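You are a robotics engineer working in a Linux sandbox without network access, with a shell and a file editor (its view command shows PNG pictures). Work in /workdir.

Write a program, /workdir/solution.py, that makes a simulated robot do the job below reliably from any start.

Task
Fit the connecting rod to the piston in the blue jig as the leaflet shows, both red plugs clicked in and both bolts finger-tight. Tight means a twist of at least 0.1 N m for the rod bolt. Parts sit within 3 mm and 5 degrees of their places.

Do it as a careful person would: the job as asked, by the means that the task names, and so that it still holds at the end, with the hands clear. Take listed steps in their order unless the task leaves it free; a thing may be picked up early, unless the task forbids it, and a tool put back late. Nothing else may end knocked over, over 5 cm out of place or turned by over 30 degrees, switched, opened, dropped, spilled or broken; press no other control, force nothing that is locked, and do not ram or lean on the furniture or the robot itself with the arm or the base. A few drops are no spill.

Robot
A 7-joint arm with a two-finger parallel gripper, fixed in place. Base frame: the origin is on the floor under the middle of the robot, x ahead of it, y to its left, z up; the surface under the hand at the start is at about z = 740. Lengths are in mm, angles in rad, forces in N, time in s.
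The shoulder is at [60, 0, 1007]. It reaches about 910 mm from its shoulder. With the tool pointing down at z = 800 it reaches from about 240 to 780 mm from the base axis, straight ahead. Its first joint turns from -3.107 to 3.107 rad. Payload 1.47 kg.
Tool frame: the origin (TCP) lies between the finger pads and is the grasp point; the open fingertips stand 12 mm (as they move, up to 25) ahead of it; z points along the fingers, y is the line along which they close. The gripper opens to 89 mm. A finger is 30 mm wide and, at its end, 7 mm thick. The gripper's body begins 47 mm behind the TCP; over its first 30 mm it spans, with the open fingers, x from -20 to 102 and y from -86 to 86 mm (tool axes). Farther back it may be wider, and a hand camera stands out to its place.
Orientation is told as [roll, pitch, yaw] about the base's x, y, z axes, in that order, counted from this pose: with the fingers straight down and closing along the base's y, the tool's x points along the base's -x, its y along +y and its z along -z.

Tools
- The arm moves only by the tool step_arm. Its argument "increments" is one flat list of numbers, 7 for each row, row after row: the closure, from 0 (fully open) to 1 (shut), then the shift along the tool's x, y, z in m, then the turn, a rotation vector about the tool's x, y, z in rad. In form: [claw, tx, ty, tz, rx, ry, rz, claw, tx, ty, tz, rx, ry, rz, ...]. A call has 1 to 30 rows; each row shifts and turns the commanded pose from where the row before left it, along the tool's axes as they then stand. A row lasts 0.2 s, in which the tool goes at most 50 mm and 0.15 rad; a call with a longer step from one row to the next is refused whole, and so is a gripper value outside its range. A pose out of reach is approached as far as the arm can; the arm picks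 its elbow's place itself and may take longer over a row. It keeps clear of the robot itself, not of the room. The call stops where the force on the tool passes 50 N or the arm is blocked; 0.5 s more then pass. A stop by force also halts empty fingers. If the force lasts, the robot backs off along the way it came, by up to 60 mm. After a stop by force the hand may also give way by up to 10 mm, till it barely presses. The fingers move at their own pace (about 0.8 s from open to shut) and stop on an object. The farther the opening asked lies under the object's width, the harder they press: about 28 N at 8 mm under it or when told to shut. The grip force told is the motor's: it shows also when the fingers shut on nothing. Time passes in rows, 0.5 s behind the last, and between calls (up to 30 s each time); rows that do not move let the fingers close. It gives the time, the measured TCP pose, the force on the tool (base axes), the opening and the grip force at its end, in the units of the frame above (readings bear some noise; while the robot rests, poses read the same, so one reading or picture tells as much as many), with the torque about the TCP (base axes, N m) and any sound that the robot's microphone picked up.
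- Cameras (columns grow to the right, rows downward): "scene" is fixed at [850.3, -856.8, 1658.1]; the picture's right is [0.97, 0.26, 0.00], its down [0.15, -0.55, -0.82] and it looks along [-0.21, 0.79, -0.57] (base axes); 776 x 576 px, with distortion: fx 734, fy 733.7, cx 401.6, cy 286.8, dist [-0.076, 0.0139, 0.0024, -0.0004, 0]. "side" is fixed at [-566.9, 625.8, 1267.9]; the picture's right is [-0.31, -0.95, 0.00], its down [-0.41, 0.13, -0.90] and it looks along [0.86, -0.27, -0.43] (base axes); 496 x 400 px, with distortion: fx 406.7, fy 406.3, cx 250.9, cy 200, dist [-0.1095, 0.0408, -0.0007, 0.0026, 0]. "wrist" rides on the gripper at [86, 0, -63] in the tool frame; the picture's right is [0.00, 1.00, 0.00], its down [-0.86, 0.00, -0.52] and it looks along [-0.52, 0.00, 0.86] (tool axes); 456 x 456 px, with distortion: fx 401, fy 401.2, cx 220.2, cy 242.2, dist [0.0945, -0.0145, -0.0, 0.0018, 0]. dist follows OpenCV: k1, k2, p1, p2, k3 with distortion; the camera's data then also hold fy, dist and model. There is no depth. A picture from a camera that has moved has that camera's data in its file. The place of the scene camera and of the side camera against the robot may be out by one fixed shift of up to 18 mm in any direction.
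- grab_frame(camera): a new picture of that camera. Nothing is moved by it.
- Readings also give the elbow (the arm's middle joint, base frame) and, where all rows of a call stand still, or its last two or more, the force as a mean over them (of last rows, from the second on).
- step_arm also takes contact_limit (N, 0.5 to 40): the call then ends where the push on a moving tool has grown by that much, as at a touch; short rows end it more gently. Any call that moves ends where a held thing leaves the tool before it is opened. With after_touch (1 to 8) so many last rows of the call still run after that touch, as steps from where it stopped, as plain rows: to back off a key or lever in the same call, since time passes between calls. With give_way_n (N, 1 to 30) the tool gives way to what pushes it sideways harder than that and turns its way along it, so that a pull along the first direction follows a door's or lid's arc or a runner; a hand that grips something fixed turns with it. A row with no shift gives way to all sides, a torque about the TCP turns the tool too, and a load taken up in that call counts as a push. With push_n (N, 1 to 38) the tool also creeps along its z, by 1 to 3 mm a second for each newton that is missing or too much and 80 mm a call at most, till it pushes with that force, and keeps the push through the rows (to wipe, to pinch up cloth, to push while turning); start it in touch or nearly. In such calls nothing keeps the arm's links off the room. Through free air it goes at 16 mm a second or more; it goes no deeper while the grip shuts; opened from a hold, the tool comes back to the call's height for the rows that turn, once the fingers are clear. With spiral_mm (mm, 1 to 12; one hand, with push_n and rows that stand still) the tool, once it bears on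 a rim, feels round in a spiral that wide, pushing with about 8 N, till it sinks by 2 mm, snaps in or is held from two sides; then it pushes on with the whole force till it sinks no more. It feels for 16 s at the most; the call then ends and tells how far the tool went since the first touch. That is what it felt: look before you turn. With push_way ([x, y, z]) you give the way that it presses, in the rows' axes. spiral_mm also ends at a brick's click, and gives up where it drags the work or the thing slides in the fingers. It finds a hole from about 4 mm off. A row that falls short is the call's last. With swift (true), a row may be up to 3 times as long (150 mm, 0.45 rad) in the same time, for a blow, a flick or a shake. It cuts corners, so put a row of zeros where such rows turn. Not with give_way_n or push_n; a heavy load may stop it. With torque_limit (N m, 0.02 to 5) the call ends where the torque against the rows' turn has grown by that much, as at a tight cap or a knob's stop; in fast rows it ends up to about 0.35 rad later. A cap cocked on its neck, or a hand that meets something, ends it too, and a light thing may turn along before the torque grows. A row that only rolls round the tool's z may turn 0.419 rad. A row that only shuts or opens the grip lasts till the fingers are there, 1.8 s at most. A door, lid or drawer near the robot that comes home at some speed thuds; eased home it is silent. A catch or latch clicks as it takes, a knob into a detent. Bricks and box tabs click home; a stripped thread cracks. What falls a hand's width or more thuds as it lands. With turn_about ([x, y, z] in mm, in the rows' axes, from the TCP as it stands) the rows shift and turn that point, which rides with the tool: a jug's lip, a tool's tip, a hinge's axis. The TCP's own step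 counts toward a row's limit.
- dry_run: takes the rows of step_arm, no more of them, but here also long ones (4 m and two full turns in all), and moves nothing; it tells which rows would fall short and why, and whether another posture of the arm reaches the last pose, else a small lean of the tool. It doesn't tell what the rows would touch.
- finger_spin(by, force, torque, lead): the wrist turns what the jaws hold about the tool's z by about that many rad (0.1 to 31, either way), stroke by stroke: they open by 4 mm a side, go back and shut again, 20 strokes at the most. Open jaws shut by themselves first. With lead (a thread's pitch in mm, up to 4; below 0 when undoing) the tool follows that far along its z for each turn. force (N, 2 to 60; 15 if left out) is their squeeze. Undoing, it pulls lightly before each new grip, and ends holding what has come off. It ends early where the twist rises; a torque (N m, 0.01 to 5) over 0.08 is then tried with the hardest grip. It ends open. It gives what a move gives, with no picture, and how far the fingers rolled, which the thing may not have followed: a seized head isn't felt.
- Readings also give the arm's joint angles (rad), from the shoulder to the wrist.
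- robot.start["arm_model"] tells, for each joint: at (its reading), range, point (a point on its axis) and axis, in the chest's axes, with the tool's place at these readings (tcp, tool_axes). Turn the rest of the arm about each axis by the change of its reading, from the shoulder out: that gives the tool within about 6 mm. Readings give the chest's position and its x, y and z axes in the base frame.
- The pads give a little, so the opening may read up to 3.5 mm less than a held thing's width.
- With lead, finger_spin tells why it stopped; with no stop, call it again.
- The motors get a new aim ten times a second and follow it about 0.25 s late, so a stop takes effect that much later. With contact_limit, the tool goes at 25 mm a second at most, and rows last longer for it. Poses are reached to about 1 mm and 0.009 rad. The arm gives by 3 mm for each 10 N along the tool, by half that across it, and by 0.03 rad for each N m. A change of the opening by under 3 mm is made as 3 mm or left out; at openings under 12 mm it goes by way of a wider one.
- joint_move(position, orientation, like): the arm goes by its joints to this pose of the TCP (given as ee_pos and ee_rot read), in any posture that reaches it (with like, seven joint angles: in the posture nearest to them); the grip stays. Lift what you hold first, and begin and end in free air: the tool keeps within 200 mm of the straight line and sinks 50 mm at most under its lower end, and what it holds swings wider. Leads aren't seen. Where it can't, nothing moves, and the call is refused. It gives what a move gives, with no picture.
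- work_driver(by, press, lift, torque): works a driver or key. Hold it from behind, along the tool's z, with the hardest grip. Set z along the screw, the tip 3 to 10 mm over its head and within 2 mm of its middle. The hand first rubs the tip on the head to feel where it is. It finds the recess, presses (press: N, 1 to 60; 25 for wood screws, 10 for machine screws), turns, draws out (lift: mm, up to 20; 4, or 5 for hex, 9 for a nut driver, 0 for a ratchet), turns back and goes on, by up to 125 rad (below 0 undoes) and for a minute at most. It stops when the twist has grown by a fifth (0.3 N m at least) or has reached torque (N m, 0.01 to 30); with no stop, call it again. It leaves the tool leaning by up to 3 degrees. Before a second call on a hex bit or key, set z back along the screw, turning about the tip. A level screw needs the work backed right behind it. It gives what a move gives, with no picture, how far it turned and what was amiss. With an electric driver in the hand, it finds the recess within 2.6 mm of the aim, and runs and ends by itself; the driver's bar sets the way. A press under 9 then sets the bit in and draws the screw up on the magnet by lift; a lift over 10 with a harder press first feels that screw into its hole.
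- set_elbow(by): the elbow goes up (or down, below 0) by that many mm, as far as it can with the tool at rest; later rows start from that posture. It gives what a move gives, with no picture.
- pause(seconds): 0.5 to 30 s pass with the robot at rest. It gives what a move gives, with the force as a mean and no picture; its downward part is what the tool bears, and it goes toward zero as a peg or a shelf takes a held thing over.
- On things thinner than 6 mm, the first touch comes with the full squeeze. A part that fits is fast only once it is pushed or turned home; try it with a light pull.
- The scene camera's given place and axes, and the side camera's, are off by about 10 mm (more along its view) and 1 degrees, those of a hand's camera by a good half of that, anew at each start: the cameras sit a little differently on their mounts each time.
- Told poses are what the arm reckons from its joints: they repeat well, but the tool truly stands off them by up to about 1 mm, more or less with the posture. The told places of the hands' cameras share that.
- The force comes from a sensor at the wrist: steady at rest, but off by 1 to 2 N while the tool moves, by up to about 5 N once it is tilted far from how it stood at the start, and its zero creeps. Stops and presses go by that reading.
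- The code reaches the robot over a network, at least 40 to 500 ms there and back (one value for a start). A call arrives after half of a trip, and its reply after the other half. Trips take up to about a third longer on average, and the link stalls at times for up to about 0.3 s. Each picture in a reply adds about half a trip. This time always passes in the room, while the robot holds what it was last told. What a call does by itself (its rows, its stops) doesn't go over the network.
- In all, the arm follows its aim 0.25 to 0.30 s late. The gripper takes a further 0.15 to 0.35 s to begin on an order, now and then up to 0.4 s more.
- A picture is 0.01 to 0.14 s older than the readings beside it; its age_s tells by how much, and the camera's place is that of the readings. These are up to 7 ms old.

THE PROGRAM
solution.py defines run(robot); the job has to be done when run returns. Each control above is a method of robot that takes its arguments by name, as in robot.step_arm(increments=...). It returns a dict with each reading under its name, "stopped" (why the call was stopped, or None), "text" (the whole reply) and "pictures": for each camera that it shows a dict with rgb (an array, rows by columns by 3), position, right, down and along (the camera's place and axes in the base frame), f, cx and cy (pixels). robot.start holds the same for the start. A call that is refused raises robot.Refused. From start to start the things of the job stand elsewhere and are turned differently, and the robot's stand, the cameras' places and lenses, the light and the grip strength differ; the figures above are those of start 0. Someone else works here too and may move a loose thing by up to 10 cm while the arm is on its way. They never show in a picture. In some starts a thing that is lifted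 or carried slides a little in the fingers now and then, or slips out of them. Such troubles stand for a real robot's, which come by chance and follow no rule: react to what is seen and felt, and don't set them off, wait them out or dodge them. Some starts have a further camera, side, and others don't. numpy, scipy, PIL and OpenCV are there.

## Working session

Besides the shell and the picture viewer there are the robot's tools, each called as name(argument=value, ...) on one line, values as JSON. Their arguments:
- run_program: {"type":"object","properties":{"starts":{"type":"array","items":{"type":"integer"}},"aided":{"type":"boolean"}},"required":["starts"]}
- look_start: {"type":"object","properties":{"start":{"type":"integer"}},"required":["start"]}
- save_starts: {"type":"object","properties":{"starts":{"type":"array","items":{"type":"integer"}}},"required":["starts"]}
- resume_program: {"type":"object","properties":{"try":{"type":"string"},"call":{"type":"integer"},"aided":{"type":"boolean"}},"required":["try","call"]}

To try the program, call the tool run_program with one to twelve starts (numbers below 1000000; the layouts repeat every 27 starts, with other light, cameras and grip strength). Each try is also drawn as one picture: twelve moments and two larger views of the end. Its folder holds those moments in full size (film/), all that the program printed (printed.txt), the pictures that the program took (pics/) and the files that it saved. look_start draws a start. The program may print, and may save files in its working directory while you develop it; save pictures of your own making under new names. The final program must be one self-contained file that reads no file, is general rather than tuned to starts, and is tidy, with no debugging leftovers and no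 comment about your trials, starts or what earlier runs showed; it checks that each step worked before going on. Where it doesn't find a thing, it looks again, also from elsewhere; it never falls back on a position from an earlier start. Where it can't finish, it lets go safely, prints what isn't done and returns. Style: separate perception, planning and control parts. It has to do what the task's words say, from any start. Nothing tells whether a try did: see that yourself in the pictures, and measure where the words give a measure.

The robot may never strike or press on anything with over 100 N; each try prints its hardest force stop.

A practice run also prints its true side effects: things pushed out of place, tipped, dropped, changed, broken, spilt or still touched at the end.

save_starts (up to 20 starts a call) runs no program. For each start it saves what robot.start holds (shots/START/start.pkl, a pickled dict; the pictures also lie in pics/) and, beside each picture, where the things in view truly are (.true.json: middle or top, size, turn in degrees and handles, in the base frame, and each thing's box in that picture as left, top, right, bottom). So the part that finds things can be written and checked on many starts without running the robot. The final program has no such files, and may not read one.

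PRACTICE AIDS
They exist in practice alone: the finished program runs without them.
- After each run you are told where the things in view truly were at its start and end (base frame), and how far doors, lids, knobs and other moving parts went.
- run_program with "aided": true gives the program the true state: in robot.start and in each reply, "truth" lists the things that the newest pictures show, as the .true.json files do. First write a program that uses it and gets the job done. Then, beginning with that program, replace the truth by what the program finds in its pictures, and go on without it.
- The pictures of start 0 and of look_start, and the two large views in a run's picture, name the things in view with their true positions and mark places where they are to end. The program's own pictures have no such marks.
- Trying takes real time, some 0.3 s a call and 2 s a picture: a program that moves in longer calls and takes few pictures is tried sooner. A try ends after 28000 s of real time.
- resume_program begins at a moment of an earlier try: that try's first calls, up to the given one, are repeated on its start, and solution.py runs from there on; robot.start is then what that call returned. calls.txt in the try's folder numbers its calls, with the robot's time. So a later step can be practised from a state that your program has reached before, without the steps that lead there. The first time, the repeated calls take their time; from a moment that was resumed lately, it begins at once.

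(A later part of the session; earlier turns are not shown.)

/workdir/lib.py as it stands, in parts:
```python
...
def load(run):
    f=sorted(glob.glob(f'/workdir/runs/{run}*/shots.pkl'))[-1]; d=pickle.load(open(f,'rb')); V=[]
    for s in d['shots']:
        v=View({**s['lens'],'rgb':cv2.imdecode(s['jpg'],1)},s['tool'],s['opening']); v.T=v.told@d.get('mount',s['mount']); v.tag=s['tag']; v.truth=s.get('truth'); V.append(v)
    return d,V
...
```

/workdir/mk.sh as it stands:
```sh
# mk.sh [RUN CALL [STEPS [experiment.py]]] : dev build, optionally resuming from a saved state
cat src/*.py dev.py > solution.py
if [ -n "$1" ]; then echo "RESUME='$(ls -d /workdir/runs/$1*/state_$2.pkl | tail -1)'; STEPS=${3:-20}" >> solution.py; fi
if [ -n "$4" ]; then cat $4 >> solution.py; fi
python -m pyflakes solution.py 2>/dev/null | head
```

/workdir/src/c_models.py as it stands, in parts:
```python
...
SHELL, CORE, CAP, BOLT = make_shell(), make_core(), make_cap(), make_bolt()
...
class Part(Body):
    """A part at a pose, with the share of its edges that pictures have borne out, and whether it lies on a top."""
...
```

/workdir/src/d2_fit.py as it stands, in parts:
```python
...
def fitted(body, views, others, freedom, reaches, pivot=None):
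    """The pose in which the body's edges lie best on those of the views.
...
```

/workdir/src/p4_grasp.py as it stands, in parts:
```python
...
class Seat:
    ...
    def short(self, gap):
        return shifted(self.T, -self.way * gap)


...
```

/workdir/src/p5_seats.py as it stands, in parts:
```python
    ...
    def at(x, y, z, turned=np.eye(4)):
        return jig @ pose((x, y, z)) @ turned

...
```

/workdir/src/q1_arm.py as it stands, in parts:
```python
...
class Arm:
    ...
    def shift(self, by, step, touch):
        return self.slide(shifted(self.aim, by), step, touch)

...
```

View /workdir/v/a.png

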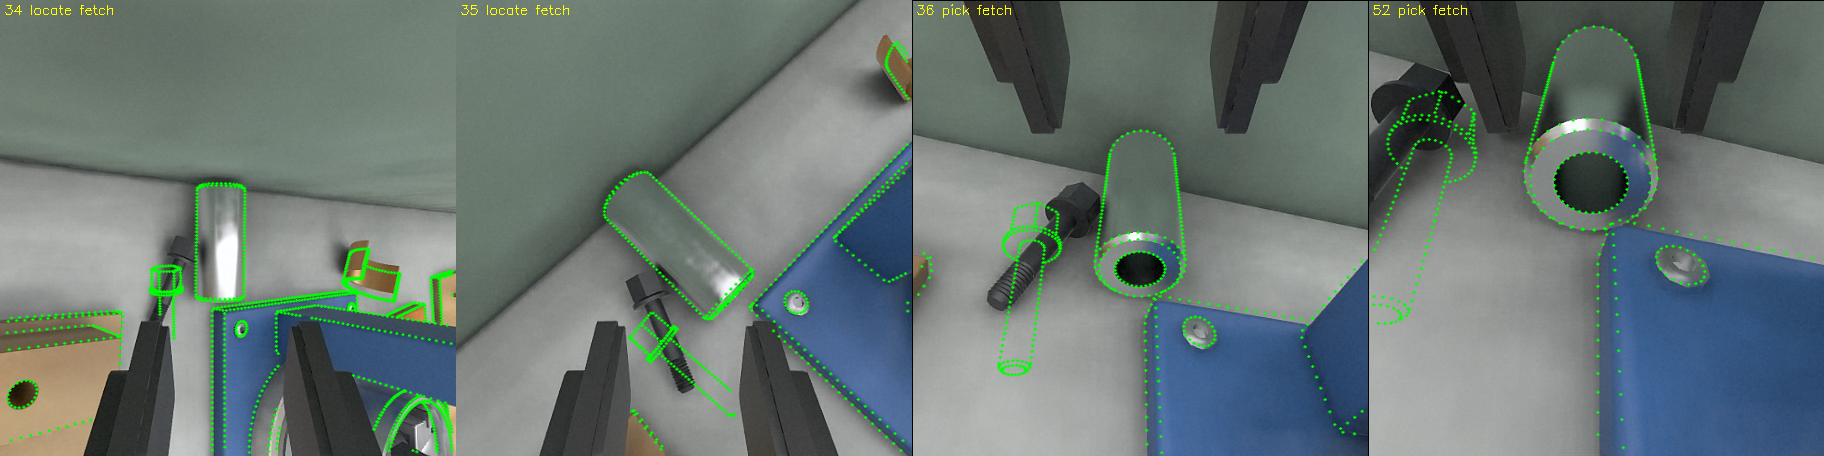

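```bash
cd /workdir && export OMP_NUM_THREADS=1 OPENBLAS_NUM_THREADS=1; cat > t45.py <<'E'
import sys,glob,pickle,re,numpy as np
for a in sys.argv[1:]:
  for f in sorted(glob.glob(f'/workdir/runs/{a}*/shots.pkl')):
    d=pickle.load(open(f,'rb')); log=open(f.replace('shots.pkl','log.txt')).read()
    J=d['jig']; steps=[(int(c),n) for n,c in re.findall(r'== (.*?) [\d.]+ \[c(\d+)',log)]; out=[]; last=None
    for s in d['shots']:
        step=[n for c,n in steps if c<s['call']]
        for t in s['truth'] or []:
            p=(np.array(t['centre'])-J[:3,3])@J[:3,:3]
            if step and 'bolt' in step[-1] and t['name']=='bearing shell' and abs(p[0])<10 and abs(p[1])<10 and 196<p[2]<216:
                out.append('%s:%s:%d(%.1f)'%(step[-1][0],s['tag'].split()[1][:5],180-t['tilt'],p[1])); last=t
    print(f.split('/')[-2],*out)
print(last)
E
python t45.py 048 047; cat t16.py | head -20; cat src/d5_parts.py
```

```text
048_start12 r:locat:1(1.2) r:locat:1(1.2) r:pick:1(1.2) r:pick:1(1.2) r:locat:1(1.2) r:locat:1(1.2) r:pick:1(1.2) r:pick:1(1.2) r:line_:1(1.2) r:check:1(1.2) r:check:1(1.2) r:reach:1(1.2) r:check:3(1.2) r:check:3(1.2) f:locat:3(1.2) f:locat:3(1.2) f:pick:3(1.2) f:pick:3(1.2) f:locat:3(1.2) f:locat:3(1.2) f:pick:3(1.2) f:pick:3(1.2) f:line_:3(1.2) f:check:4(1.2) f:check:4(1.2) f:reach:4(1.2) f:check:5(2.0) f:check:5(2.0)
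048_start14 r:locat:1(-0.2) r:locat:1(-0.2) r:pick:1(-0.2) r:pick:1(-0.2) r:line_:1(-0.2) r:put_i:2(-0.2) r:check:2(-1.0) r:check:2(-1.0) r:reach:2(-1.0) r:check:2(0.5) r:check:2(0.5) f:locat:2(0.5) f:locat:2(0.5) f:pick:2(0.5) f:pick:2(0.5) f:line_:2(0.5) f:check:2(0.5) f:check:2(0.5) f:reach:2(0.5) f:check:4(0.5) f:check:4(0.5)
048_start19 r:locat:0(0.5) r:locat:0(0.5) r:pick:0(0.5) r:pick:0(0.5) r:line_:0(0.5) r:line_:0(0.5) r:check:0(0.5) r:check:0(0.5) r:reach:0(0.5) r:check:0(0.5) r:check:0(0.5) f:locat:0(0.5) f:locat:0(0.5) f:pick:0(0.5) f:pick:0(0.5) f:line_:0(0.5) f:check:0(0.5) f:check:0(0.5) f:reach:0(0.5) f:check:0(1.5) f:check:0(1.5)
048_start21 r:locat:0(-0.4) r:locat:0(-0.4) r:pick:0(-0.4) r:pick:0(-0.4) r:locat:0(-0.4) r:locat:0(-0.4) r:pick:0(-0.4) r:pick:0(-0.4) r:line_:0(-0.4) r:check:0(0.3) r:check:0(0.3) r:reach:0(0.3) r:check:0(0.3) r:check:0(0.3) f:locat:0(0.3) f:locat:0(0.3) f:searc:0(0.3) f:searc:0(0.3) f:searc:0(0.3) f:searc:0(0.3) f:searc:0(0.3) f:searc:0(0.3) f:locat:0(0.3) f:locat:0(0.3) f:pick:0(0.3) f:pick:0(0.3) f:locat:0(0.3) f:locat:0(0.3) f:pick:0(0.3) f:pick:0(0.3) f:line_:0(0.3) f:check:0(-0.4) f:check:0(-0.4) f:reach:0(-0.4) f:check:1(0.3) f:check:1(0.3)
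048_start23 r:locat:0(0.7) r:locat:0(0.7) r:pick:0(0.7) r:pick:0(0.7) r:line_:0(0.7) r:line_:0(0.7) r:check:2(0.7) r:check:2(0.7) r:reach:2(0.7) r:check:3(-0.7) r:check:3(-0.7) f:locat:3(-0.7) f:locat:3(-0.7) f:pick:3(-0.7) f:pick:3(-0.7) f:line_:3(-0.7) f:check:3(-0.7) f:check:3(-0.7) f:reach:3(-0.7) f:check:3(-0.7) f:check:3(-0.7)
047_start18 r:locat:0(0.4) r:locat:0(0.4) r:pick:0(0.4) r:pick:0(0.4) r:line_:0(0.4) r:check:0(0.4) r:check:0(0.4) r:reach:0(0.4) r:check:1(0.4) r:check:1(0.4) f:locat:1(0.4) f:locat:1(0.4) f:pick:1(0.4) f:pick:1(0.4) f:line_:1(0.4) f:check:1(0.4) f:check:1(0.4) f:reach:1(0.4) f:check:1(0.4) f:check:1(0.4)
{'name': 'bearing shell', 'centre': [267.0, 563.0, 949.0], 'size': [24.0, 53.0, 26.0], 'yaw': -45.0, 'tilt': 179, 'foot_top_z': [935.0, 962.0]}
# offline detection on survey pictures
exec(open('/workdir/lib.py').read())
NAMES={ROD:'connecting rod',CAP:'rod bearing cap',PIN:'gudgeon pin',SHELL:'bearing shell',CORE:'yellow transit core',SLEEVE:'dowel sleeve',PLUG:'red pin plug',BOLT:'rod bolt'}
for r in sys.argv[1:]:
    d,V=load(r); V=V[:25]; J=d['jig']; t=time.time(); st=int(r.split('start')[1])%27; S=Scene(J); S.chart_fixtures(V)
    th=d.get('truth') or (json.load(open(f'shots/{st}/pics/000_scene.true.json'))['things'] if st not in(2,7,10,12,16,17,21) else [])
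    if len(S.fixtures)<4: print(r,'FIXTURES',list(S.fixtures))
    doubts=S.review(V); out=[]; P=[p for p in S.loose if p.kind is not ROD]
    for p in P:
        e=[np.linalg.norm(p.middle-t['centre']) for t in th if t['name']==NAMES[p.kind]]
        out.append('%s %.2f%s%s'%(p.kind.name,p.share,'' if p.lying or p.kind is PLUG else ' ODD','' if not e or min(e)<2.5 else ' ERR%.0f'%min(e)))
    print(r,'%.0fs'%(time.time()-t),'LACK %s'%[k.name for k in S.lacking()] if S.lacking() else '',len(P),' '.join(o for o,p in zip(out,P) if 'ERR' in o or 'ODD' in o or p.share<.38),flush=True)
    pickle.dump((J,{n:b.T for n,b in S.fixtures.items()},[(p.kind.name,p.T) for p in P]),open(f'v/scene_{st}.pkl','wb'))
def stir_of(chart, clues):
    """Where on the chart the views agree that something unknown lies, from 0 to 1."""
    disc, stirs = cv2.getStructuringElement(cv2.MORPH_ELLIPSE, (15, 15)), []
    for clue in clues:
        colourful = np.maximum(likeness(clue.tints, "red", 0.3), likeness(clue.tints, "yellow", 0.3))
        stir = np.maximum(clue.edges.max(0), colourful)
        stirs.append(cv2.GaussianBlur(cv2.morphologyEx(stir, cv2.MORPH_CLOSE, disc), (0, 0), 2))
    views, masks = [clue.view for clue in clues], [clue.open for clue in clues]
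    found = []
    for height in (6, 15, 26):
        layers = chart.layers(views, stirs, masks, height)
        found.append(middle_values(layers, 0.25) * (np.isfinite(layers).sum(0) > 1))
    return cv2.GaussianBlur(np.max(found, axis=0), (0, 0), 1)


def colour_error(part, clues):
    """How far the middle tint of the pixels that the part would cover is from its own."""
    tints = np.concatenate([clue.tints[clue.view.silhouette([part]) & clue.open] for clue in clues])
    return np.linalg.norm(np.median(tints, axis=0) - TINTS[part.kind.colour]) if len(tints) else 0.0


def shows_colour(clues, spot, colour):
    around = (spot + grid(span(-14, 14, 2), span(-14, 14, 2), [12]))[None]
    shares = [np.mean(likeness(sample(clue.tints, clue.view.project(around)), colour, 0.3) > 0.6) for clue in clues]
    return np.median(shares) > 0.04


def convincing(kind):
    """The share of its edges that has to show, for a part to be believed.

    Its colour may speak for it, and of a sleeve often little but the bore stands out from the bench.
    """
    return 0.33 if kind.colour == "grey" and kind is not SLEEVE else 0.27


def credible(part, others, jig, lacking):
    """Whether a part that has just been found is likely to be real: the odder it lies, the better it has to show."""
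    skin = apply(part.T, part.kind.skin)
    sunk = min(body.mesh.distance(apply(inv(body.T), skin), 5).min() for body in others)
    odd = not part.lying and part.kind.colour not in ("red", "yellow")
    return (-2.5 < sunk < 3 and in_box(apply(inv(jig), part.middle)[:2], *BENCH)
            and part.share > convincing(part.kind) + 0.07 * odd + 0.15 * (lacking[part.kind] <= 0))


def recognise(spot, clues, others, floors, jig, lacking):
    """The part that best explains the clues near the spot, lying on or between the floors; or None."""
    views, guesses = [clue.view for clue in clues], []
    for kind in STOCK:
        if (kind is not ROD or lacking[ROD] > 0) and shows_colour(clues, spot, kind.colour):
            reach, step = (56, 4) if kind is ROD else (min(kind.mesh.radius, 36), 2)
            shifts = grid(span(-reach, reach, step), span(-reach, reach, step), floors)
            shifts = shifts[np.hypot(*shifts[:, :2].T) <= reach]
            found = [best_shift(Part(kind, shifted(T, spot)), clues[:4], others, shifts) for T in kind.lies]
            guesses += [(support, Part(kind, T)) for support, T in sorted(found, key=lambda guess: -guess[0])[:3]]
    parts = [measured(part, views, others, jig[2, 3], (6, 4, 2, 2))
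             for _, part in sorted(guesses, key=lambda guess: -guess[0])[:9]]
    parts = [part for part in parts if credible(part, others, jig, lacking) and colour_error(part, clues) < 0.3]
    return max(parts, key=lambda part: (part.share - 0.24) * part.length, default=None)


def find_parts(chart, views, white, solid, flat, lacking):
    """The parts that the views show besides the known bodies, and the spots that stay unexplained.

    Faint traces are followed only while parts are lacking.
    """
    clues = {view: Clues(view, white, solid, flat) for view in views}
    stir, found, doubts = stir_of(chart, list(clues.values())), [], []
    lacking = collections.Counter(lacking)
    while stir.max() > (0.3 if +lacking else 0.55) and len(doubts) < (8 if +lacking else 3):
        spot, others = chart.points[np.unravel_index(np.argmax(stir), stir.shape)], [*solid, *flat, *found]
        stir[np.linalg.norm(chart.points - spot, axis=2) < 16] = 0
        near = [clues[view] for view in nearest_views(views, spot + 12 * Z, others, 6)]
        raised = any(body.mesh.distance(apply(inv(body.T), spot + 6 * Z), 40) < 40
                     for body in flat if body.mesh is not BENCH_TOP)
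        floors = (0, 4, 8, 11.5) if raised else (0,)
        part = recognise(spot, near, others, floors, chart.jig, lacking) if len(near) > 1 else None
        if part is None:
            doubts.append(spot)
            continue
        found.append(part)
        lacking[part.kind] -= 1
        for height in (5, 15, 26):
            stir[part.mesh.distance(apply(inv(part.T), chart.points + height * Z), 20) < 18] = 0
        for clue in clues.values():
            clue.explain(part)
    return found, doubts
```

resume_program(try="048_start14", call=485, aided=true)

```text
start 14: the program ran to its end; ended at 1392 s after 110 calls; force stops 0; side effects: none; picture: runs/049_start14/film.png
truly, at the start (base frame, mm): connecting rod middle [545.0, 191.0, 831.0], turned -48.0 degrees; rod bearing cap middle [720.0, 18.0, 757.0], turned -161.0 degrees; bare piston middle [478.0, 351.0, 790.0], turned -45.0 degrees; gudgeon pin middle [620.0, 299.0, 753.0], turned 103.0 degrees; bearing shell middle [777.0, -49.0, 753.0], turned 136.0 degrees; bearing shell middle [775.0, 88.0, 753.0], turned -64.0 degrees; yellow transit core middle [692.0, 218.0, 776.0], turned -136.0 degrees; dowel sleeve middle [493.0, 482.0, 748.0], turned -36.0 degrees; dowel sleeve middle [340.0, 326.0, 748.0], turned 112.0 degrees; red pin plug middle [309.0, 479.0, 767.0], turned 133.0 degrees; red pin plug middle [585.0, 75.0, 767.0], turned 124.0 degrees; rod bolt middle [323.0, 369.0, 752.0], turned 43.0 degrees; rod bolt middle [259.0, 369.0, 747.0], turned -90.0 degrees; orange rod stand middle [552.0, 197.0, 816.0], turned -48.0 degrees
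truly, at the end (base frame, mm): connecting rod middle [478.0, 351.0, 859.0], turned -45.0 degrees; rod bearing cap middle [478.0, 350.0, 953.0], turned -45.0 degrees; bare piston middle [478.0, 351.0, 790.0], turned -45.0 degrees; gudgeon pin middle [477.0, 351.0, 801.0], turned 135.0 degrees; bearing shell middle [477.0, 350.0, 923.0], turned 135.0 degrees; bearing shell middle [477.0, 352.0, 949.0], turned -45.0 degrees; yellow transit core middle [477.0, 351.0, 935.0], turned 135.0 degrees; red pin plug middle [452.0, 377.0, 801.0], turned -132.0 degrees; red pin plug middle [504.0, 325.0, 801.0], turned 45.0 degrees; rod bolt middle [323.0, 369.0, 752.0], turned 43.0 degrees; rod bolt middle [503.0, 377.0, 952.0], turned 99.0 degrees; orange rod stand middle [552.0, 197.0, 816.0], turned -48.0 degrees; wide parts board middle [320.0, 496.0, 759.0], turned -40.0 degrees; narrow parts board middle [655.0, 131.0, 753.0], turned -49.0 degrees
dev stop
```

```bash
cd /workdir && cut -c1-130 runs/049_start14/log.txt
```

```text
TILT 2 rest set_jaws [c444 p-1]
now 178 [2, 178] [ -0.2  36.4 253.3] F[-0.3 -0.3  0.8] op 24.8 
closing dir 90 q7 -1.60
CLOSINGS 90 (0, 0.8) [ -0.2  37.8 253.4] F[-0.1 -0.3  1. ] op 24.8 
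shut [ -0.   36.7 253.5] F[-0.6 -2.3  1.5] op 13.3 
shut [  0.4  36.4 253.2] F[-0.2 -0.2  0.8] op 13.0 
now 178 [2, 178] [  0.4  36.4 253.2] F[-0.2 -0.2  0.8] op 24.5 
closing dir 90 q7 -1.60
CLOSINGS 90 (0, -0.8) [  0.3  35.9 253.8] F[-0.3 -0.3  0.6] op 24.5 
shut [  0.3  36.  253.8] F[-0.3 -0.2  0.7] op 13.0 
shut [  0.1  36.  253.8] F[-0.3 -0.4  0.7] op 13.0 
now 178 [2, 178] [  0.1  36.  253.8] F[-0.4 -0.4  0.7] op 24.5 
closing dir -0 q7 -0.08
CLOSINGS 0 (0.8, 0) [  0.8  36.2 253.4] F[-0.3 -0.4  0.7] op 24.5 
shut [  0.9  36.2 253.4] F[-0.2 -0.4  0.7] op 14.8 
shut [  0.9  36.2 253.3] F[-0.2 -0.4  0.7] op 14.8 
now 178 [2, 178] [  0.8  36.2 253.3] F[-0.2 -0.4  0.7] op 24.1 
closing dir 0 q7 -0.08
CLOSINGS 0 (-0.8, 0) [ -1.5  36.9 253.7] F[-0.1 -0.4  0.7] op 24.1 
shut [ -0.   36.9 253.3] F[ 1.1 -0.2  0.8] op 14.8 
shut [ -0.4  37.2 253.5] F[ 1.5 -0.   0.7] op 14.8 
now 178 [2, 178] [ -1.3  36.9 253.4] F[ 0.9 -0.2  0.8] op 24.1 
closing dir -0 q7 -0.07
STROKES (0, 0.7) [ -0.1  37.2 253.6] F[-0.2 -0.5  0.7] op 14.8 
end [  0.8  35.5 253.2] F[ 2.6 -3.5  1.1] op 14.8 
end [  0.6  35.7 253.1] F[ 2.3 -3.4  1.2] op 14.8 
end [  0.8  35.7 252.9] F[ 2.  -3.8  1.1] op 14.8 
end [  0.6  35.7 253. ] F[ 2.4 -2.8  0.7] op 14.8 
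now 178 [2, 178] [ -0.   37.2 253.4] F[ 1.1 -0.7  0.8] op 14.8 
closing dir -0 q7 -0.06
STROKES (0, -0.7) [  0.1  36.  253.3] F[-0.  -0.6  0.6] op 14.8 
end [ -0.4  36.  252.9] F[0.8 1.8 0.7] op 14.8 
end [ -0.4  36.1 252.9] F[ 0.1 -0.4  0.9] op 14.8 
end [ -0.4  35.7 253. ] F[-0.4 -0.5  0.2] op 14.8 
end [ -0.1  36.  253. ] F[ 0.5 -0.4 -1.1] op 14.8 
now 178 [2, 178] [  0.1  35.5 253.4] F[-0.1 -0.9  0.1] op 14.8 
FINAL pin [ 0 -1  0]/4; lower shell [ 0 -2  0]/2; core [-1 -1 -2]/14; upper shell [-1  0 -1]/178;
end [c551 p-1] clock 1392 real 1614 cpu 2
```

```bash
cd /workdir && cat > x6.py <<'E'
def experiment(job):
    s=job.scene; p=min((p for p in s.loose if p.kind is BOLT),key=lambda p:np.linalg.norm(at(p.middle)[:2]-[-201,-150])); s.loose.remove(p)
    s.fitted['rear bolt']=Part(BOLT,job.seats['rear bolt'].short(5)); job.arm.shift(35*Z,4,10)
E
sh mk.sh 048_start14 442 20 x6.py
```

```text
(no output)
```

resume_program(try="048_start14", call=485, aided=true)

```text
start 14: the program ran to its end; ended at 1526 s after 131 calls; force stops 0; side effects: none; picture: runs/050_start14/film.png
truly, at the start (base frame, mm): connecting rod middle [545.0, 191.0, 831.0], turned -48.0 degrees; rod bearing cap middle [720.0, 18.0, 757.0], turned -161.0 degrees; bare piston middle [478.0, 351.0, 790.0], turned -45.0 degrees; gudgeon pin middle [620.0, 299.0, 753.0], turned 103.0 degrees; bearing shell middle [777.0, -49.0, 753.0], turned 136.0 degrees; bearing shell middle [775.0, 88.0, 753.0], turned -64.0 degrees; yellow transit core middle [692.0, 218.0, 776.0], turned -136.0 degrees; dowel sleeve middle [493.0, 482.0, 748.0], turned -36.0 degrees; dowel sleeve middle [340.0, 326.0, 748.0], turned 112.0 degrees; red pin plug middle [309.0, 479.0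, 767.0], turned 133.0 degrees; red pin plug middle [585.0, 75.0, 767.0], turned 124.0 degrees; rod bolt middle [323.0, 369.0, 752.0], turned 43.0 degrees; rod bolt middle [259.0, 369.0, 747.0], turned -90.0 degrees; orange rod stand middle [552.0, 197.0, 816.0], turned -48.0 degrees
truly, at the end (base frame, mm): connecting rod middle [478.0, 351.0, 859.0], turned -46.0 degrees; rod bearing cap middle [478.0, 351.0, 953.0], turned -46.0 degrees; bare piston middle [478.0, 351.0, 790.0], turned -45.0 degrees; yellow transit core middle [478.0, 351.0, 935.0], turned 134.0 degrees; red pin plug middle [504.0, 325.0, 801.0], turned 45.0 degrees; rod bolt middle [452.0, 325.0, 947.0], turned 7.0 degrees; rod bolt middle [504.0, 376.0, 947.0], turned 96.0 degrees; orange rod stand middle [552.0, 197.0, 816.0], turned -48.0 degrees
left []
```

```bash
cd /workdir && cut -c1-130 runs/050_start14/log.txt | grep -v "confirm\|true_up\|jig seen"; sed -n '/== rear bolt/,/== front/p' runs/048_start23/log.txt | grep -v "confirm\|true_up\|jig seen" | cut -c1-130; grep stroke runs/048_start19/log.txt | cut -c1-100
```

```text
TILT 2 slide g [c444 p-1]
== rear bolt 0.0 [c444 p-1] clock 1218 real 5 cpu 1
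  check 0.43 [ 0.4 -0.6  5.2] r[-0.   0.4  0. ] true [ 0. -0. -1.] tilt 0 [c451 p1]
  advanced short 0.1 [  0.2  36.7 253.6] F[-0.4 -0.3  1.1] op 24.8  [c456 p2]
  stroke q7 1.97 [  0.4  36.2 252.7] F[-0.6 -0.4  0.7] op 14.8  [0.02, -0.13, -0.01]
  stroke q7 1.97 [  0.3  36.2 252.2] F[-0.3 -0.3 -1. ] op 13.3  [0.03, -0.09, 0.01]
  stroke q7 1.99 [  0.3  36.3 252.6] F[ 1.3 -2.7  0.9] op 13.0  [0.04, -0.09, 0.02]
  stroke q7 1.98 [ -0.1  36.5 252.1] F[-0.4 -0.5 -1.2] op 13.0  [0.07, -0.09, -0.01]
  stroke q7 1.97 [  0.1  36.4 252.3] F[-0.4 -0.6  0.8] op 13.3  [0.05, -0.08, 0.0]
  stroke q7 1.97 [  0.2  36.2 252.6] F[-0.5  0.2 -1.4] op 13.3  [0.07, -0.1, 0.01]
  stroke q7 -1.59 [ -0.1  36.4 253.1] F[-1.5  0.1  0.6] op 13.3 the torque grew by the amount asked; the comm [-0.02, -0.04, -0.03
  screw True None [  0.3  36.4 253.3] F[-0.2 -0.6  0.7] op 23.0  [c488 p2]
  check 0.46 [0.2 0.3 0.2] r[ 0.4  0.  -0. ] true [ 1. -1. -1.] tilt 0 [c496 p4]
== front bolt 0.0 [c496 p4] clock 1350 real 285 cpu 2
  plan ('[ -89.1 -106.7   28.5] tilt 56 lean 0 cam 163', 'w 13.6 op 27', '') 2s
  picked op 13.3 refit 0.2 mm 0.1 deg [c514 p8]
  carried [-20.1 -48.1 245.8] tilt 45 lean 0 cam -150 gap 8 op 21.6 [c518 p8]
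  pads 0.60 [-0.9 -0.7] -0.0 deg true [-0. -0. -1.] tilt 1 p9
  advanced short 0.4 [-20.3 -48.7 245.1] F[-0.1 -0.4  0.6] op 13.3  [c522 p9]
  left [-49.1 -64.7 277.9] F[-0.4 -0.5  0.6] op 22.0  [c524 p9]
  check 0.43 [-0.5  0.1  5.1] r[ 0.3 -0.5  0. ] true [ 0. -1. -1.] tilt 0 [c530 p11]
  advanced short -0.1 [ -0.2 -36.7 253. ] F[-0.  -0.6  0.7] op 25.2  [c536 p12]
  stroke q7 2.09 [ -0.1 -36.6 251.8] F[ 0.1 -0.2 -1. ] op 13.0  [0.09, -0.12, -0.01]
  stroke q7 2.08 [ -0.2 -36.4 251.6] F[-0.2  0.1 -1.4] op 13.0  [0.05, -0.1, -0.01]
  stroke q7 2.07 [ -0.3 -36.6 252. ] F[-0.5  0.2 -1.1] op 13.3  [0.03, -0.12, -0.01]
  stroke q7 2.08 [ -0.3 -36.5 252.1] F[-0.6 -0.1  0.7] op 13.3  [0.01, -0.04, -0.01]
  stroke q7 2.08 [ -0.  -36.5 251.8] F[ 0.1  0.1 -1.3] op 13.3  [0.08, -0.06, -0.01]
  stroke q7 1.97 [  0.7 -36.5 251.8] F[ 0.4 -2.5  0.5] op 13.3 the torque grew by the amount asked; the comm [0.03, -0.12, -0.07]
  screw True None [ -0.3 -36.1 250.5] F[-0.3 -0.8  1. ] op 24.1  [c564 p12]
  check 0.48 [-0.3  0.1 -0. ] r[-0.3 -0.3 -0. ] true [ 0. -1. -1.] tilt 0 [c571 p14]
FINAL pin [ 1 -1  0]/5; lower shell [-1  0 26]/178; core [ 0  0 -2]/14; upper shell [-1  0 -1]/178;
end [c572 p14] clock 1526 real 576 cpu 10
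== rear bolt 0.0 [c759 p168] clock 2043 real 3827 cpu 646
  plan ('[-87.1  94.7  30. ] tilt 7 lean -0 cam -88', 'w 13.6 op 18', '') 2s
  picked op 14.9 refit 0.3 mm 0.1 deg [c783 p172]
  carried [-19.7  36.5 247.3] tilt 90 lean 0 cam -0 gap 8 op 21.6 [c790 p172]
  pads 0.49 [-1.7 -1. ] 0.1 deg true [-1.  0. -2.] tilt 1 p173
  carried [-18.7  37.4 245.6] tilt 90 lean 0 cam 7 gap 8 op 21.6 [c793 p173]
  advanced short 0.3 [-18.7  38.3 246.1] F[ 0.6 -0.5  0.1] op 13.2  [c798 p174]
  left [-18.7  38.4 291.1] F[ 0.2 -0.5  0.2] op 21.9  [c800 p174]
  check 0.50 [-0.2  0.1  5.3] r[-0.2 -0.4 -0. ] true [-1.  1. -1.] tilt 0 [c809 p176]
  advanced short -0.5 [ -0.3  36.  251.8] F[ 0.6 -0.2  0.5] op 24.8  [c815 p177]
  stroke q7 1.97 [  0.1  36.5 251.2] F[ 1.  -0.   0.7] op 14.9  [0.05, -0.11, -0.02]
  stroke q7 1.97 [ -0.2  36.5 250.8] F[ 0.7  0.1 -1.2] op 14.9  [-0.07, -0.11, 0.0]
  stroke q7 1.97 [  0.3  36.3 250.7] F[ 0.8 -0.3 -1.3] op 14.9  [0.03, -0.13, -0.02]
  stroke q7 1.99 [ -0.1  37.1 251. ] F[0.6 2.5 0.4] op 14.9  [0.01, -0.06, 0.0]
  stroke q7 1.97 [  0.4  36.3 250.6] F[ 2.1 -1.6 -1.3] op 12.7  [0.02, -0.06, -0.01]
  stroke q7 1.97 [  0.1  36.9 250.3] F[ 0.6 -0.3 -1.3] op 13.2  [-0.03, -0.09, 0.0]
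  stroke q7 -1.27 [  0.1  36.8 251.4] F[ 0.6 -0.1  0.6] op 13.2 the torque grew by the amount asked; the comm [0.0, -0.07, -0.07]
  screw True None [  0.7  36.8 251.5] F[ 0.6 -0.1  0.3] op 24.8  [c847 p177]
  check 0.52 [ 0.6 -0.1  0.3] r[ 0.2  0.2 -0. ] true [-1.  0. -1.] tilt 0 [c855 p179]
== front bolt 0.0 [c855 p179] clock 2300 real 4292 cpu 655
  stroke q7 2.03 [  0.1  36.2 252.4] F[ 2.8 -2.7  0.3] op 14.8  [-0.07, -0.19, -0.01]
  stroke q7 2.04 [ -0.5  36.9 252.3] F[-0.  -0.9 -1.8] op 14.8  [-0.05, -0.24, -0.02]
  stroke q7 2.04 [ -0.3  36.8 252.5] F[-0.4 -1.5  0.8] op 14.8  [-0.03, -0.22, -0.02]
  stroke q7 2.04 [ -0.3  36.7 252. ] F[ 0.2 -0.6 -1.9] op 14.8  [-0.01, -0.17, -0.03]
  stroke q7 2.04 [ -0.5  36.8 252.4] F[-0.2 -1.3  0.5] op 14.8  [0.01, -0.21, -0.03]
  stroke q7 2.04 [ -0.2  37.  253.1] F[-0.3 -1.6  0. ] op 13.0  [0.0, -0.2, -0.03]
  stroke q7 -1.51 [ -0.3  37.2 253.1] F[-0.  -1.5  0.2] op 13.3 the torque grew by the amount asked;
  stroke q7 2.10 [  0.  -36.3 251.6] F[-0.4 -1.2 -1.1] op 13.3  [-0.11, -0.27, -0.03]
  stroke q7 2.09 [ -0.1 -36.5 251.8] F[-0.2 -1.4 -1.7] op 13.0  [-0.11, -0.31, -0.03]
  stroke q7 2.10 [  0.  -36.6 251.3] F[-0.5 -1.2 -1.5] op 13.0  [-0.14, -0.25, -0.03]
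  stroke q7 2.10 [  0.  -36.  251.8] F[-0.4 -1.3 -1.5] op 13.3  [-0.12, -0.28, -0.03]
  stroke q7 2.10 [ -0.1 -36.1 251.7] F[-0.7 -1.  -1.5] op 13.3  [-0.16, -0.24, -0.03]
  stroke q7 1.97 [  0.2 -36.3 251.8] F[-0.  -1.6  0.5] op 13.3 the torque grew by the amount asked; 
```

```bash
cd /workdir && sed -n '/== rod 0.0/,/== pin/p' runs/048_start23/log.txt | grep -v "      confirm\|true_up\|jig seen" | cut -c1-200; sed -n 108,122p runs/048_start23/calls.txt
```

```text
== rod 0.0 [c86 p24] clock 144 real 1259 cpu 188
  confirm True rod [151.7 -25.  168.1] z[-0. -0.  1.] 0.61 by 0.4 mm 0.2 deg [c94 p26]
  plan ('[151.7 -25.  161.5] tilt 0 lean 0 cam 103', 'w 24.0 op 37', '') 1s
  picked op 24.0 refit 0.5 mm 0.2 deg [c104 p28]
  pads 0.57 [-0.4 -0.2] -0.0 deg true [-0.  1. -0.] tilt 0 p29
  SHOVE core [134.7 115.3  28.1] lying 0.52 ('[153.3  91.7 144. ] tilt 25 lean 7 cam -29', 24.0, array([ 54., -31.])) 64s
  touch 8 [180.9  76.5 145.3] F[-0.1 -0.5  0.1] op 0.0 the held thing left the tool; the commanded p to go 30.6 [c112 p29]
  !!! the rod slipped out [c118 p29]
recover [  0.6  -0.2 344.4] F[ 0.5 -0.4  0. ] op 0.0  [c118 p29]
search None None
  fixtures stand [152. -25.] wide board [-185.   11.] narrow board [299.   5.] leaflet [-555.   28.] 5s
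    confirm True plug [-183.4   -8.9   26.6] z[1.   0.06 0.01] 0.45 by 0.1 mm 0.3 deg [c173 p45]
    confirm True plug [299.8 -84.2  27.1] z[-1.   -0.03 -0.  ] 0.44 by 4.3 mm 1.4 deg [c173 p45]
    confirm False core [155.9 103.1  28.1] lying 0.52 by 0.0 mm 0.0 deg [c173 p45]
    confirm True pin [-133.  -104.2   21.6] lying 0.49 by 0.2 mm 0.1 deg [c173 p45]
    confirm True cap [421.3  35.7   0.4] lying 0.51 by 0.1 mm 0.0 deg [c173 p45]
    confirm True bolt [-132.1   51.    16.1] lying 0.51 by 0.1 mm 0.0 deg [c173 p45]
    confirm True shell [370.1  49.4   0.3] lying 0.61 by 0.1 mm 0.1 deg [c173 p45]
    confirm True sleeve [-247.   -53.8   15.8] lying 0.57 by 0.2 mm 0.0 deg [c173 p45]
    confirm True shell [470.4  33.7  26.8] lying 0.61 by 0.1 mm 0.0 deg [c173 p45]
    confirm True bolt [-86.3  78.    8.1] lying 0.49 by 0.2 mm 0.2 deg [c173 p45]
    confirm True sleeve [-208.5   75.7   15.8] lying 0.55 by 0.4 mm 0.0 deg [c173 p45]
    confirm False rod [151.7 -25.1 168.2] z[ 0. -0.  1.] 0.00 by 0.0 mm 0.0 deg [c173 p45]
  review 16 new: core [136.  134.7  28. ] lying 0.47; rod [208.3 -34.9  26. ] z[ 0.45 -0.89  0.06] 0.48 doubts [[102.0, 131.0], [-165.0, -7.0], [105.0, 47.0]] lacking [] 43s [c173 p45]
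== rod 0.5 [c173 p45] clock 396 real 1818 cpu 325
  confirm True rod [208.3 -34.8  26.2] z[ 0.45 -0.89  0.06] 0.48 by 0.2 mm 0.2 deg [c181 p47]
  plan None 0s
  SHOVE rod [208.3 -34.8  26.2] z[ 0.45 -0.89  0.06] 0.48 ('[187.3  11.9  42.3] tilt 29 lean -15 cam 101', 0.0, array([ 56., -15.])) 24s
  touch 12 [195.   10.1  60.1] F[-0.  -0.   1.6] op 0.0 the force on the tool changed by as much as w to go 19.4 [c184 p47]
  !!! the arm was stopped on its way (stopped in row 6: the force on the tool changed by as much as was asked) [c184 p47]
search None None
  fixtures stand [152. -25.] wide board [-184.   11.] narrow board [299.   5.] leaflet [-556.   28.] 4s
    confirm True plug [-183.3   -8.9   26.5] z[1.   0.06 0.  ] 0.46 by 0.2 mm 0.3 deg [c244 p63]
    confirm True plug [299.8 -84.3  26.9] z[-1.   -0.03 -0.  ] 0.45 by 0.2 mm 0.1 deg [c244 p63]
    confirm True pin [-132.8 -104.2   21.6] lying 0.45 by 0.3 mm 0.1 deg [c244 p63]
    confirm True cap [421.4  35.8   0.4] lying 0.50 by 0.1 mm 0.0 deg [c244 p63]
    confirm True bolt [-131.9   50.8   16.1] lying 0.55 by 0.2 mm 0.0 deg [c244 p63]
    confirm True shell [370.2  49.5   0.3] lying 0.61 by 0.2 mm 0.0 deg [c244 p63]
    confirm True sleeve [-247.   -53.7   15.8] lying 0.60 by 0.1 mm 0.0 deg [c244 p63]
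    confirm True shell [470.5  33.9  26.8] lying 0.60 by 0.2 mm 0.1 deg [c244 p63]
    confirm True bolt [-86.2  77.7   8.2] lying 0.51 by 0.3 mm 0.1 deg [c244 p63]
    confirm True sleeve [-208.5   75.6   15.8] lying 0.55 by 0.2 mm 0.0 deg [c244 p63]
    confirm True core [136.2 134.8  28. ] lying 0.50 by 0.2 mm 0.6 deg [c244 p63]
    confirm True rod [207.4 -31.   26.1] z[ 0.45 -0.89  0.06] 0.50 by 4.0 mm 0.4 deg [c244 p63]
  review 16 new:  doubts [[-165.0, -7.0]] lacking [] 7s [c244 p63]
== rod 1.0 [c244 p63] clock 617 real 2090 cpu 367
  confirm True rod [207.6 -30.6  26.4] z[ 0.45 -0.89  0.06] 0.53 by 0.7 mm 0.3 deg [c253 p65]
  plan None 0s
  ROUGH ('[200.9  13.   33.9] tilt 17 lean -4 cam 4', 'w 80.0 op 84', 'STAGE [ 495.6 -203.5   21.2]') 61s
  picked op 26.5 refit 25.3 mm 0.5 deg [c262 p67]
  carried [ 523.  -139.7   30.7] tilt 16 lean -4 cam -26 gap 0 op 84.0 [c264 p67]
  touch 4 [ 522.4 -139.5   29.8] F[ 0.4  0.1 -1.6] op 26.5 the force on the tool changed by as much as w to go 4.2 [c266 p67]
  advanced short -0.9 [ 522.4 -139.5   29.8] F[ 0.4  0.1 -1.6] op 26.5 the force on the tool changed by as much as w [c266 p67]
  left [ 532.  -148.6   73.3] F[ 0.7 -0.   0.4] op 84.5  [c268 p67]
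  confirm False rod [ 495.3 -203.3   20. ] z[-0.05 -1.    0.05] 1.00 by 0.0 mm 0.0 deg [c275 p69]
  search rod [ 499.4 -126.8   15.8]
    review 4 new: rod [ 503.3 -167.4   12.4] lying 0.51 doubts [] lacking [] 8s [c288 p73]
  confirm True rod [ 503.5 -167.4   12.4] lying 0.50 by 0.1 mm 0.0 deg [c294 p75]
  plan ('[ 496.2 -119.2   31.3] tilt 45 lean -0 cam -81', 'w 27.5 op 40', '') 0s
  picked op 26.5 refit 0.0 mm 0.1 deg [c305 p77]
  pads 0.69 [ 5.4 -0.3] -0.0 deg true [-1. -0. -0.] tilt 90 p78
  SHOVE core [136.2 134.8  28. ] lying 0.50 ('[156.9 113.5  96.9] tilt 55 lean -37 cam 66', 27.5, array([ 69., -69.])) 60s
  carried [ 22.7  -0.  143.3] tilt 45 lean -0 cam 180 gap 0 op 35.5 [c317 p78]
  pads 0.63 [0.6 0.7] -0.2 deg true [ 0. -0.  1.] tilt 0 p79
  touch 8 [ 24.7   0.5 143. ] F[-1.8 -0.8 -1.9] op 26.5 the force on the tool changed by as much as w to go 3.1 [c322 p79]
  advanced short -0.0 [ 24.7   0.5 143. ] F[-1.8 -0.8 -1.9] op 26.5 the force on the tool changed by as much as w [c322 p79]
  left [ 32.6  -0.1 149.3] F[ 0.6 -0.  -0.1] op 35.6  [c324 p79]
  check 0.63 [ 0.7 -0.4  0.1] r[ 0.  0. -0.] true [-1.  0. -1.] tilt 0 [c334 p81]
== pin 0.0 [c334 p81] clock 958 real 2628 cpu 521
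108 229.7 s joint_move
109 236.9 s step_arm
110 239.4 s step_arm
111 241.4 s step_arm
112 245.6 s step_arm
113 247.5 s step_arm
114 284.4 s step_arm
115 286.9 s step_arm
116 289.1 s joint_move
117 291.4 s joint_move
118 294.1 s step_arm
119 296.0 s step_arm
120 303.5 s joint_move
121 305.1 s step_arm
122 305.6 s grab_frame
```

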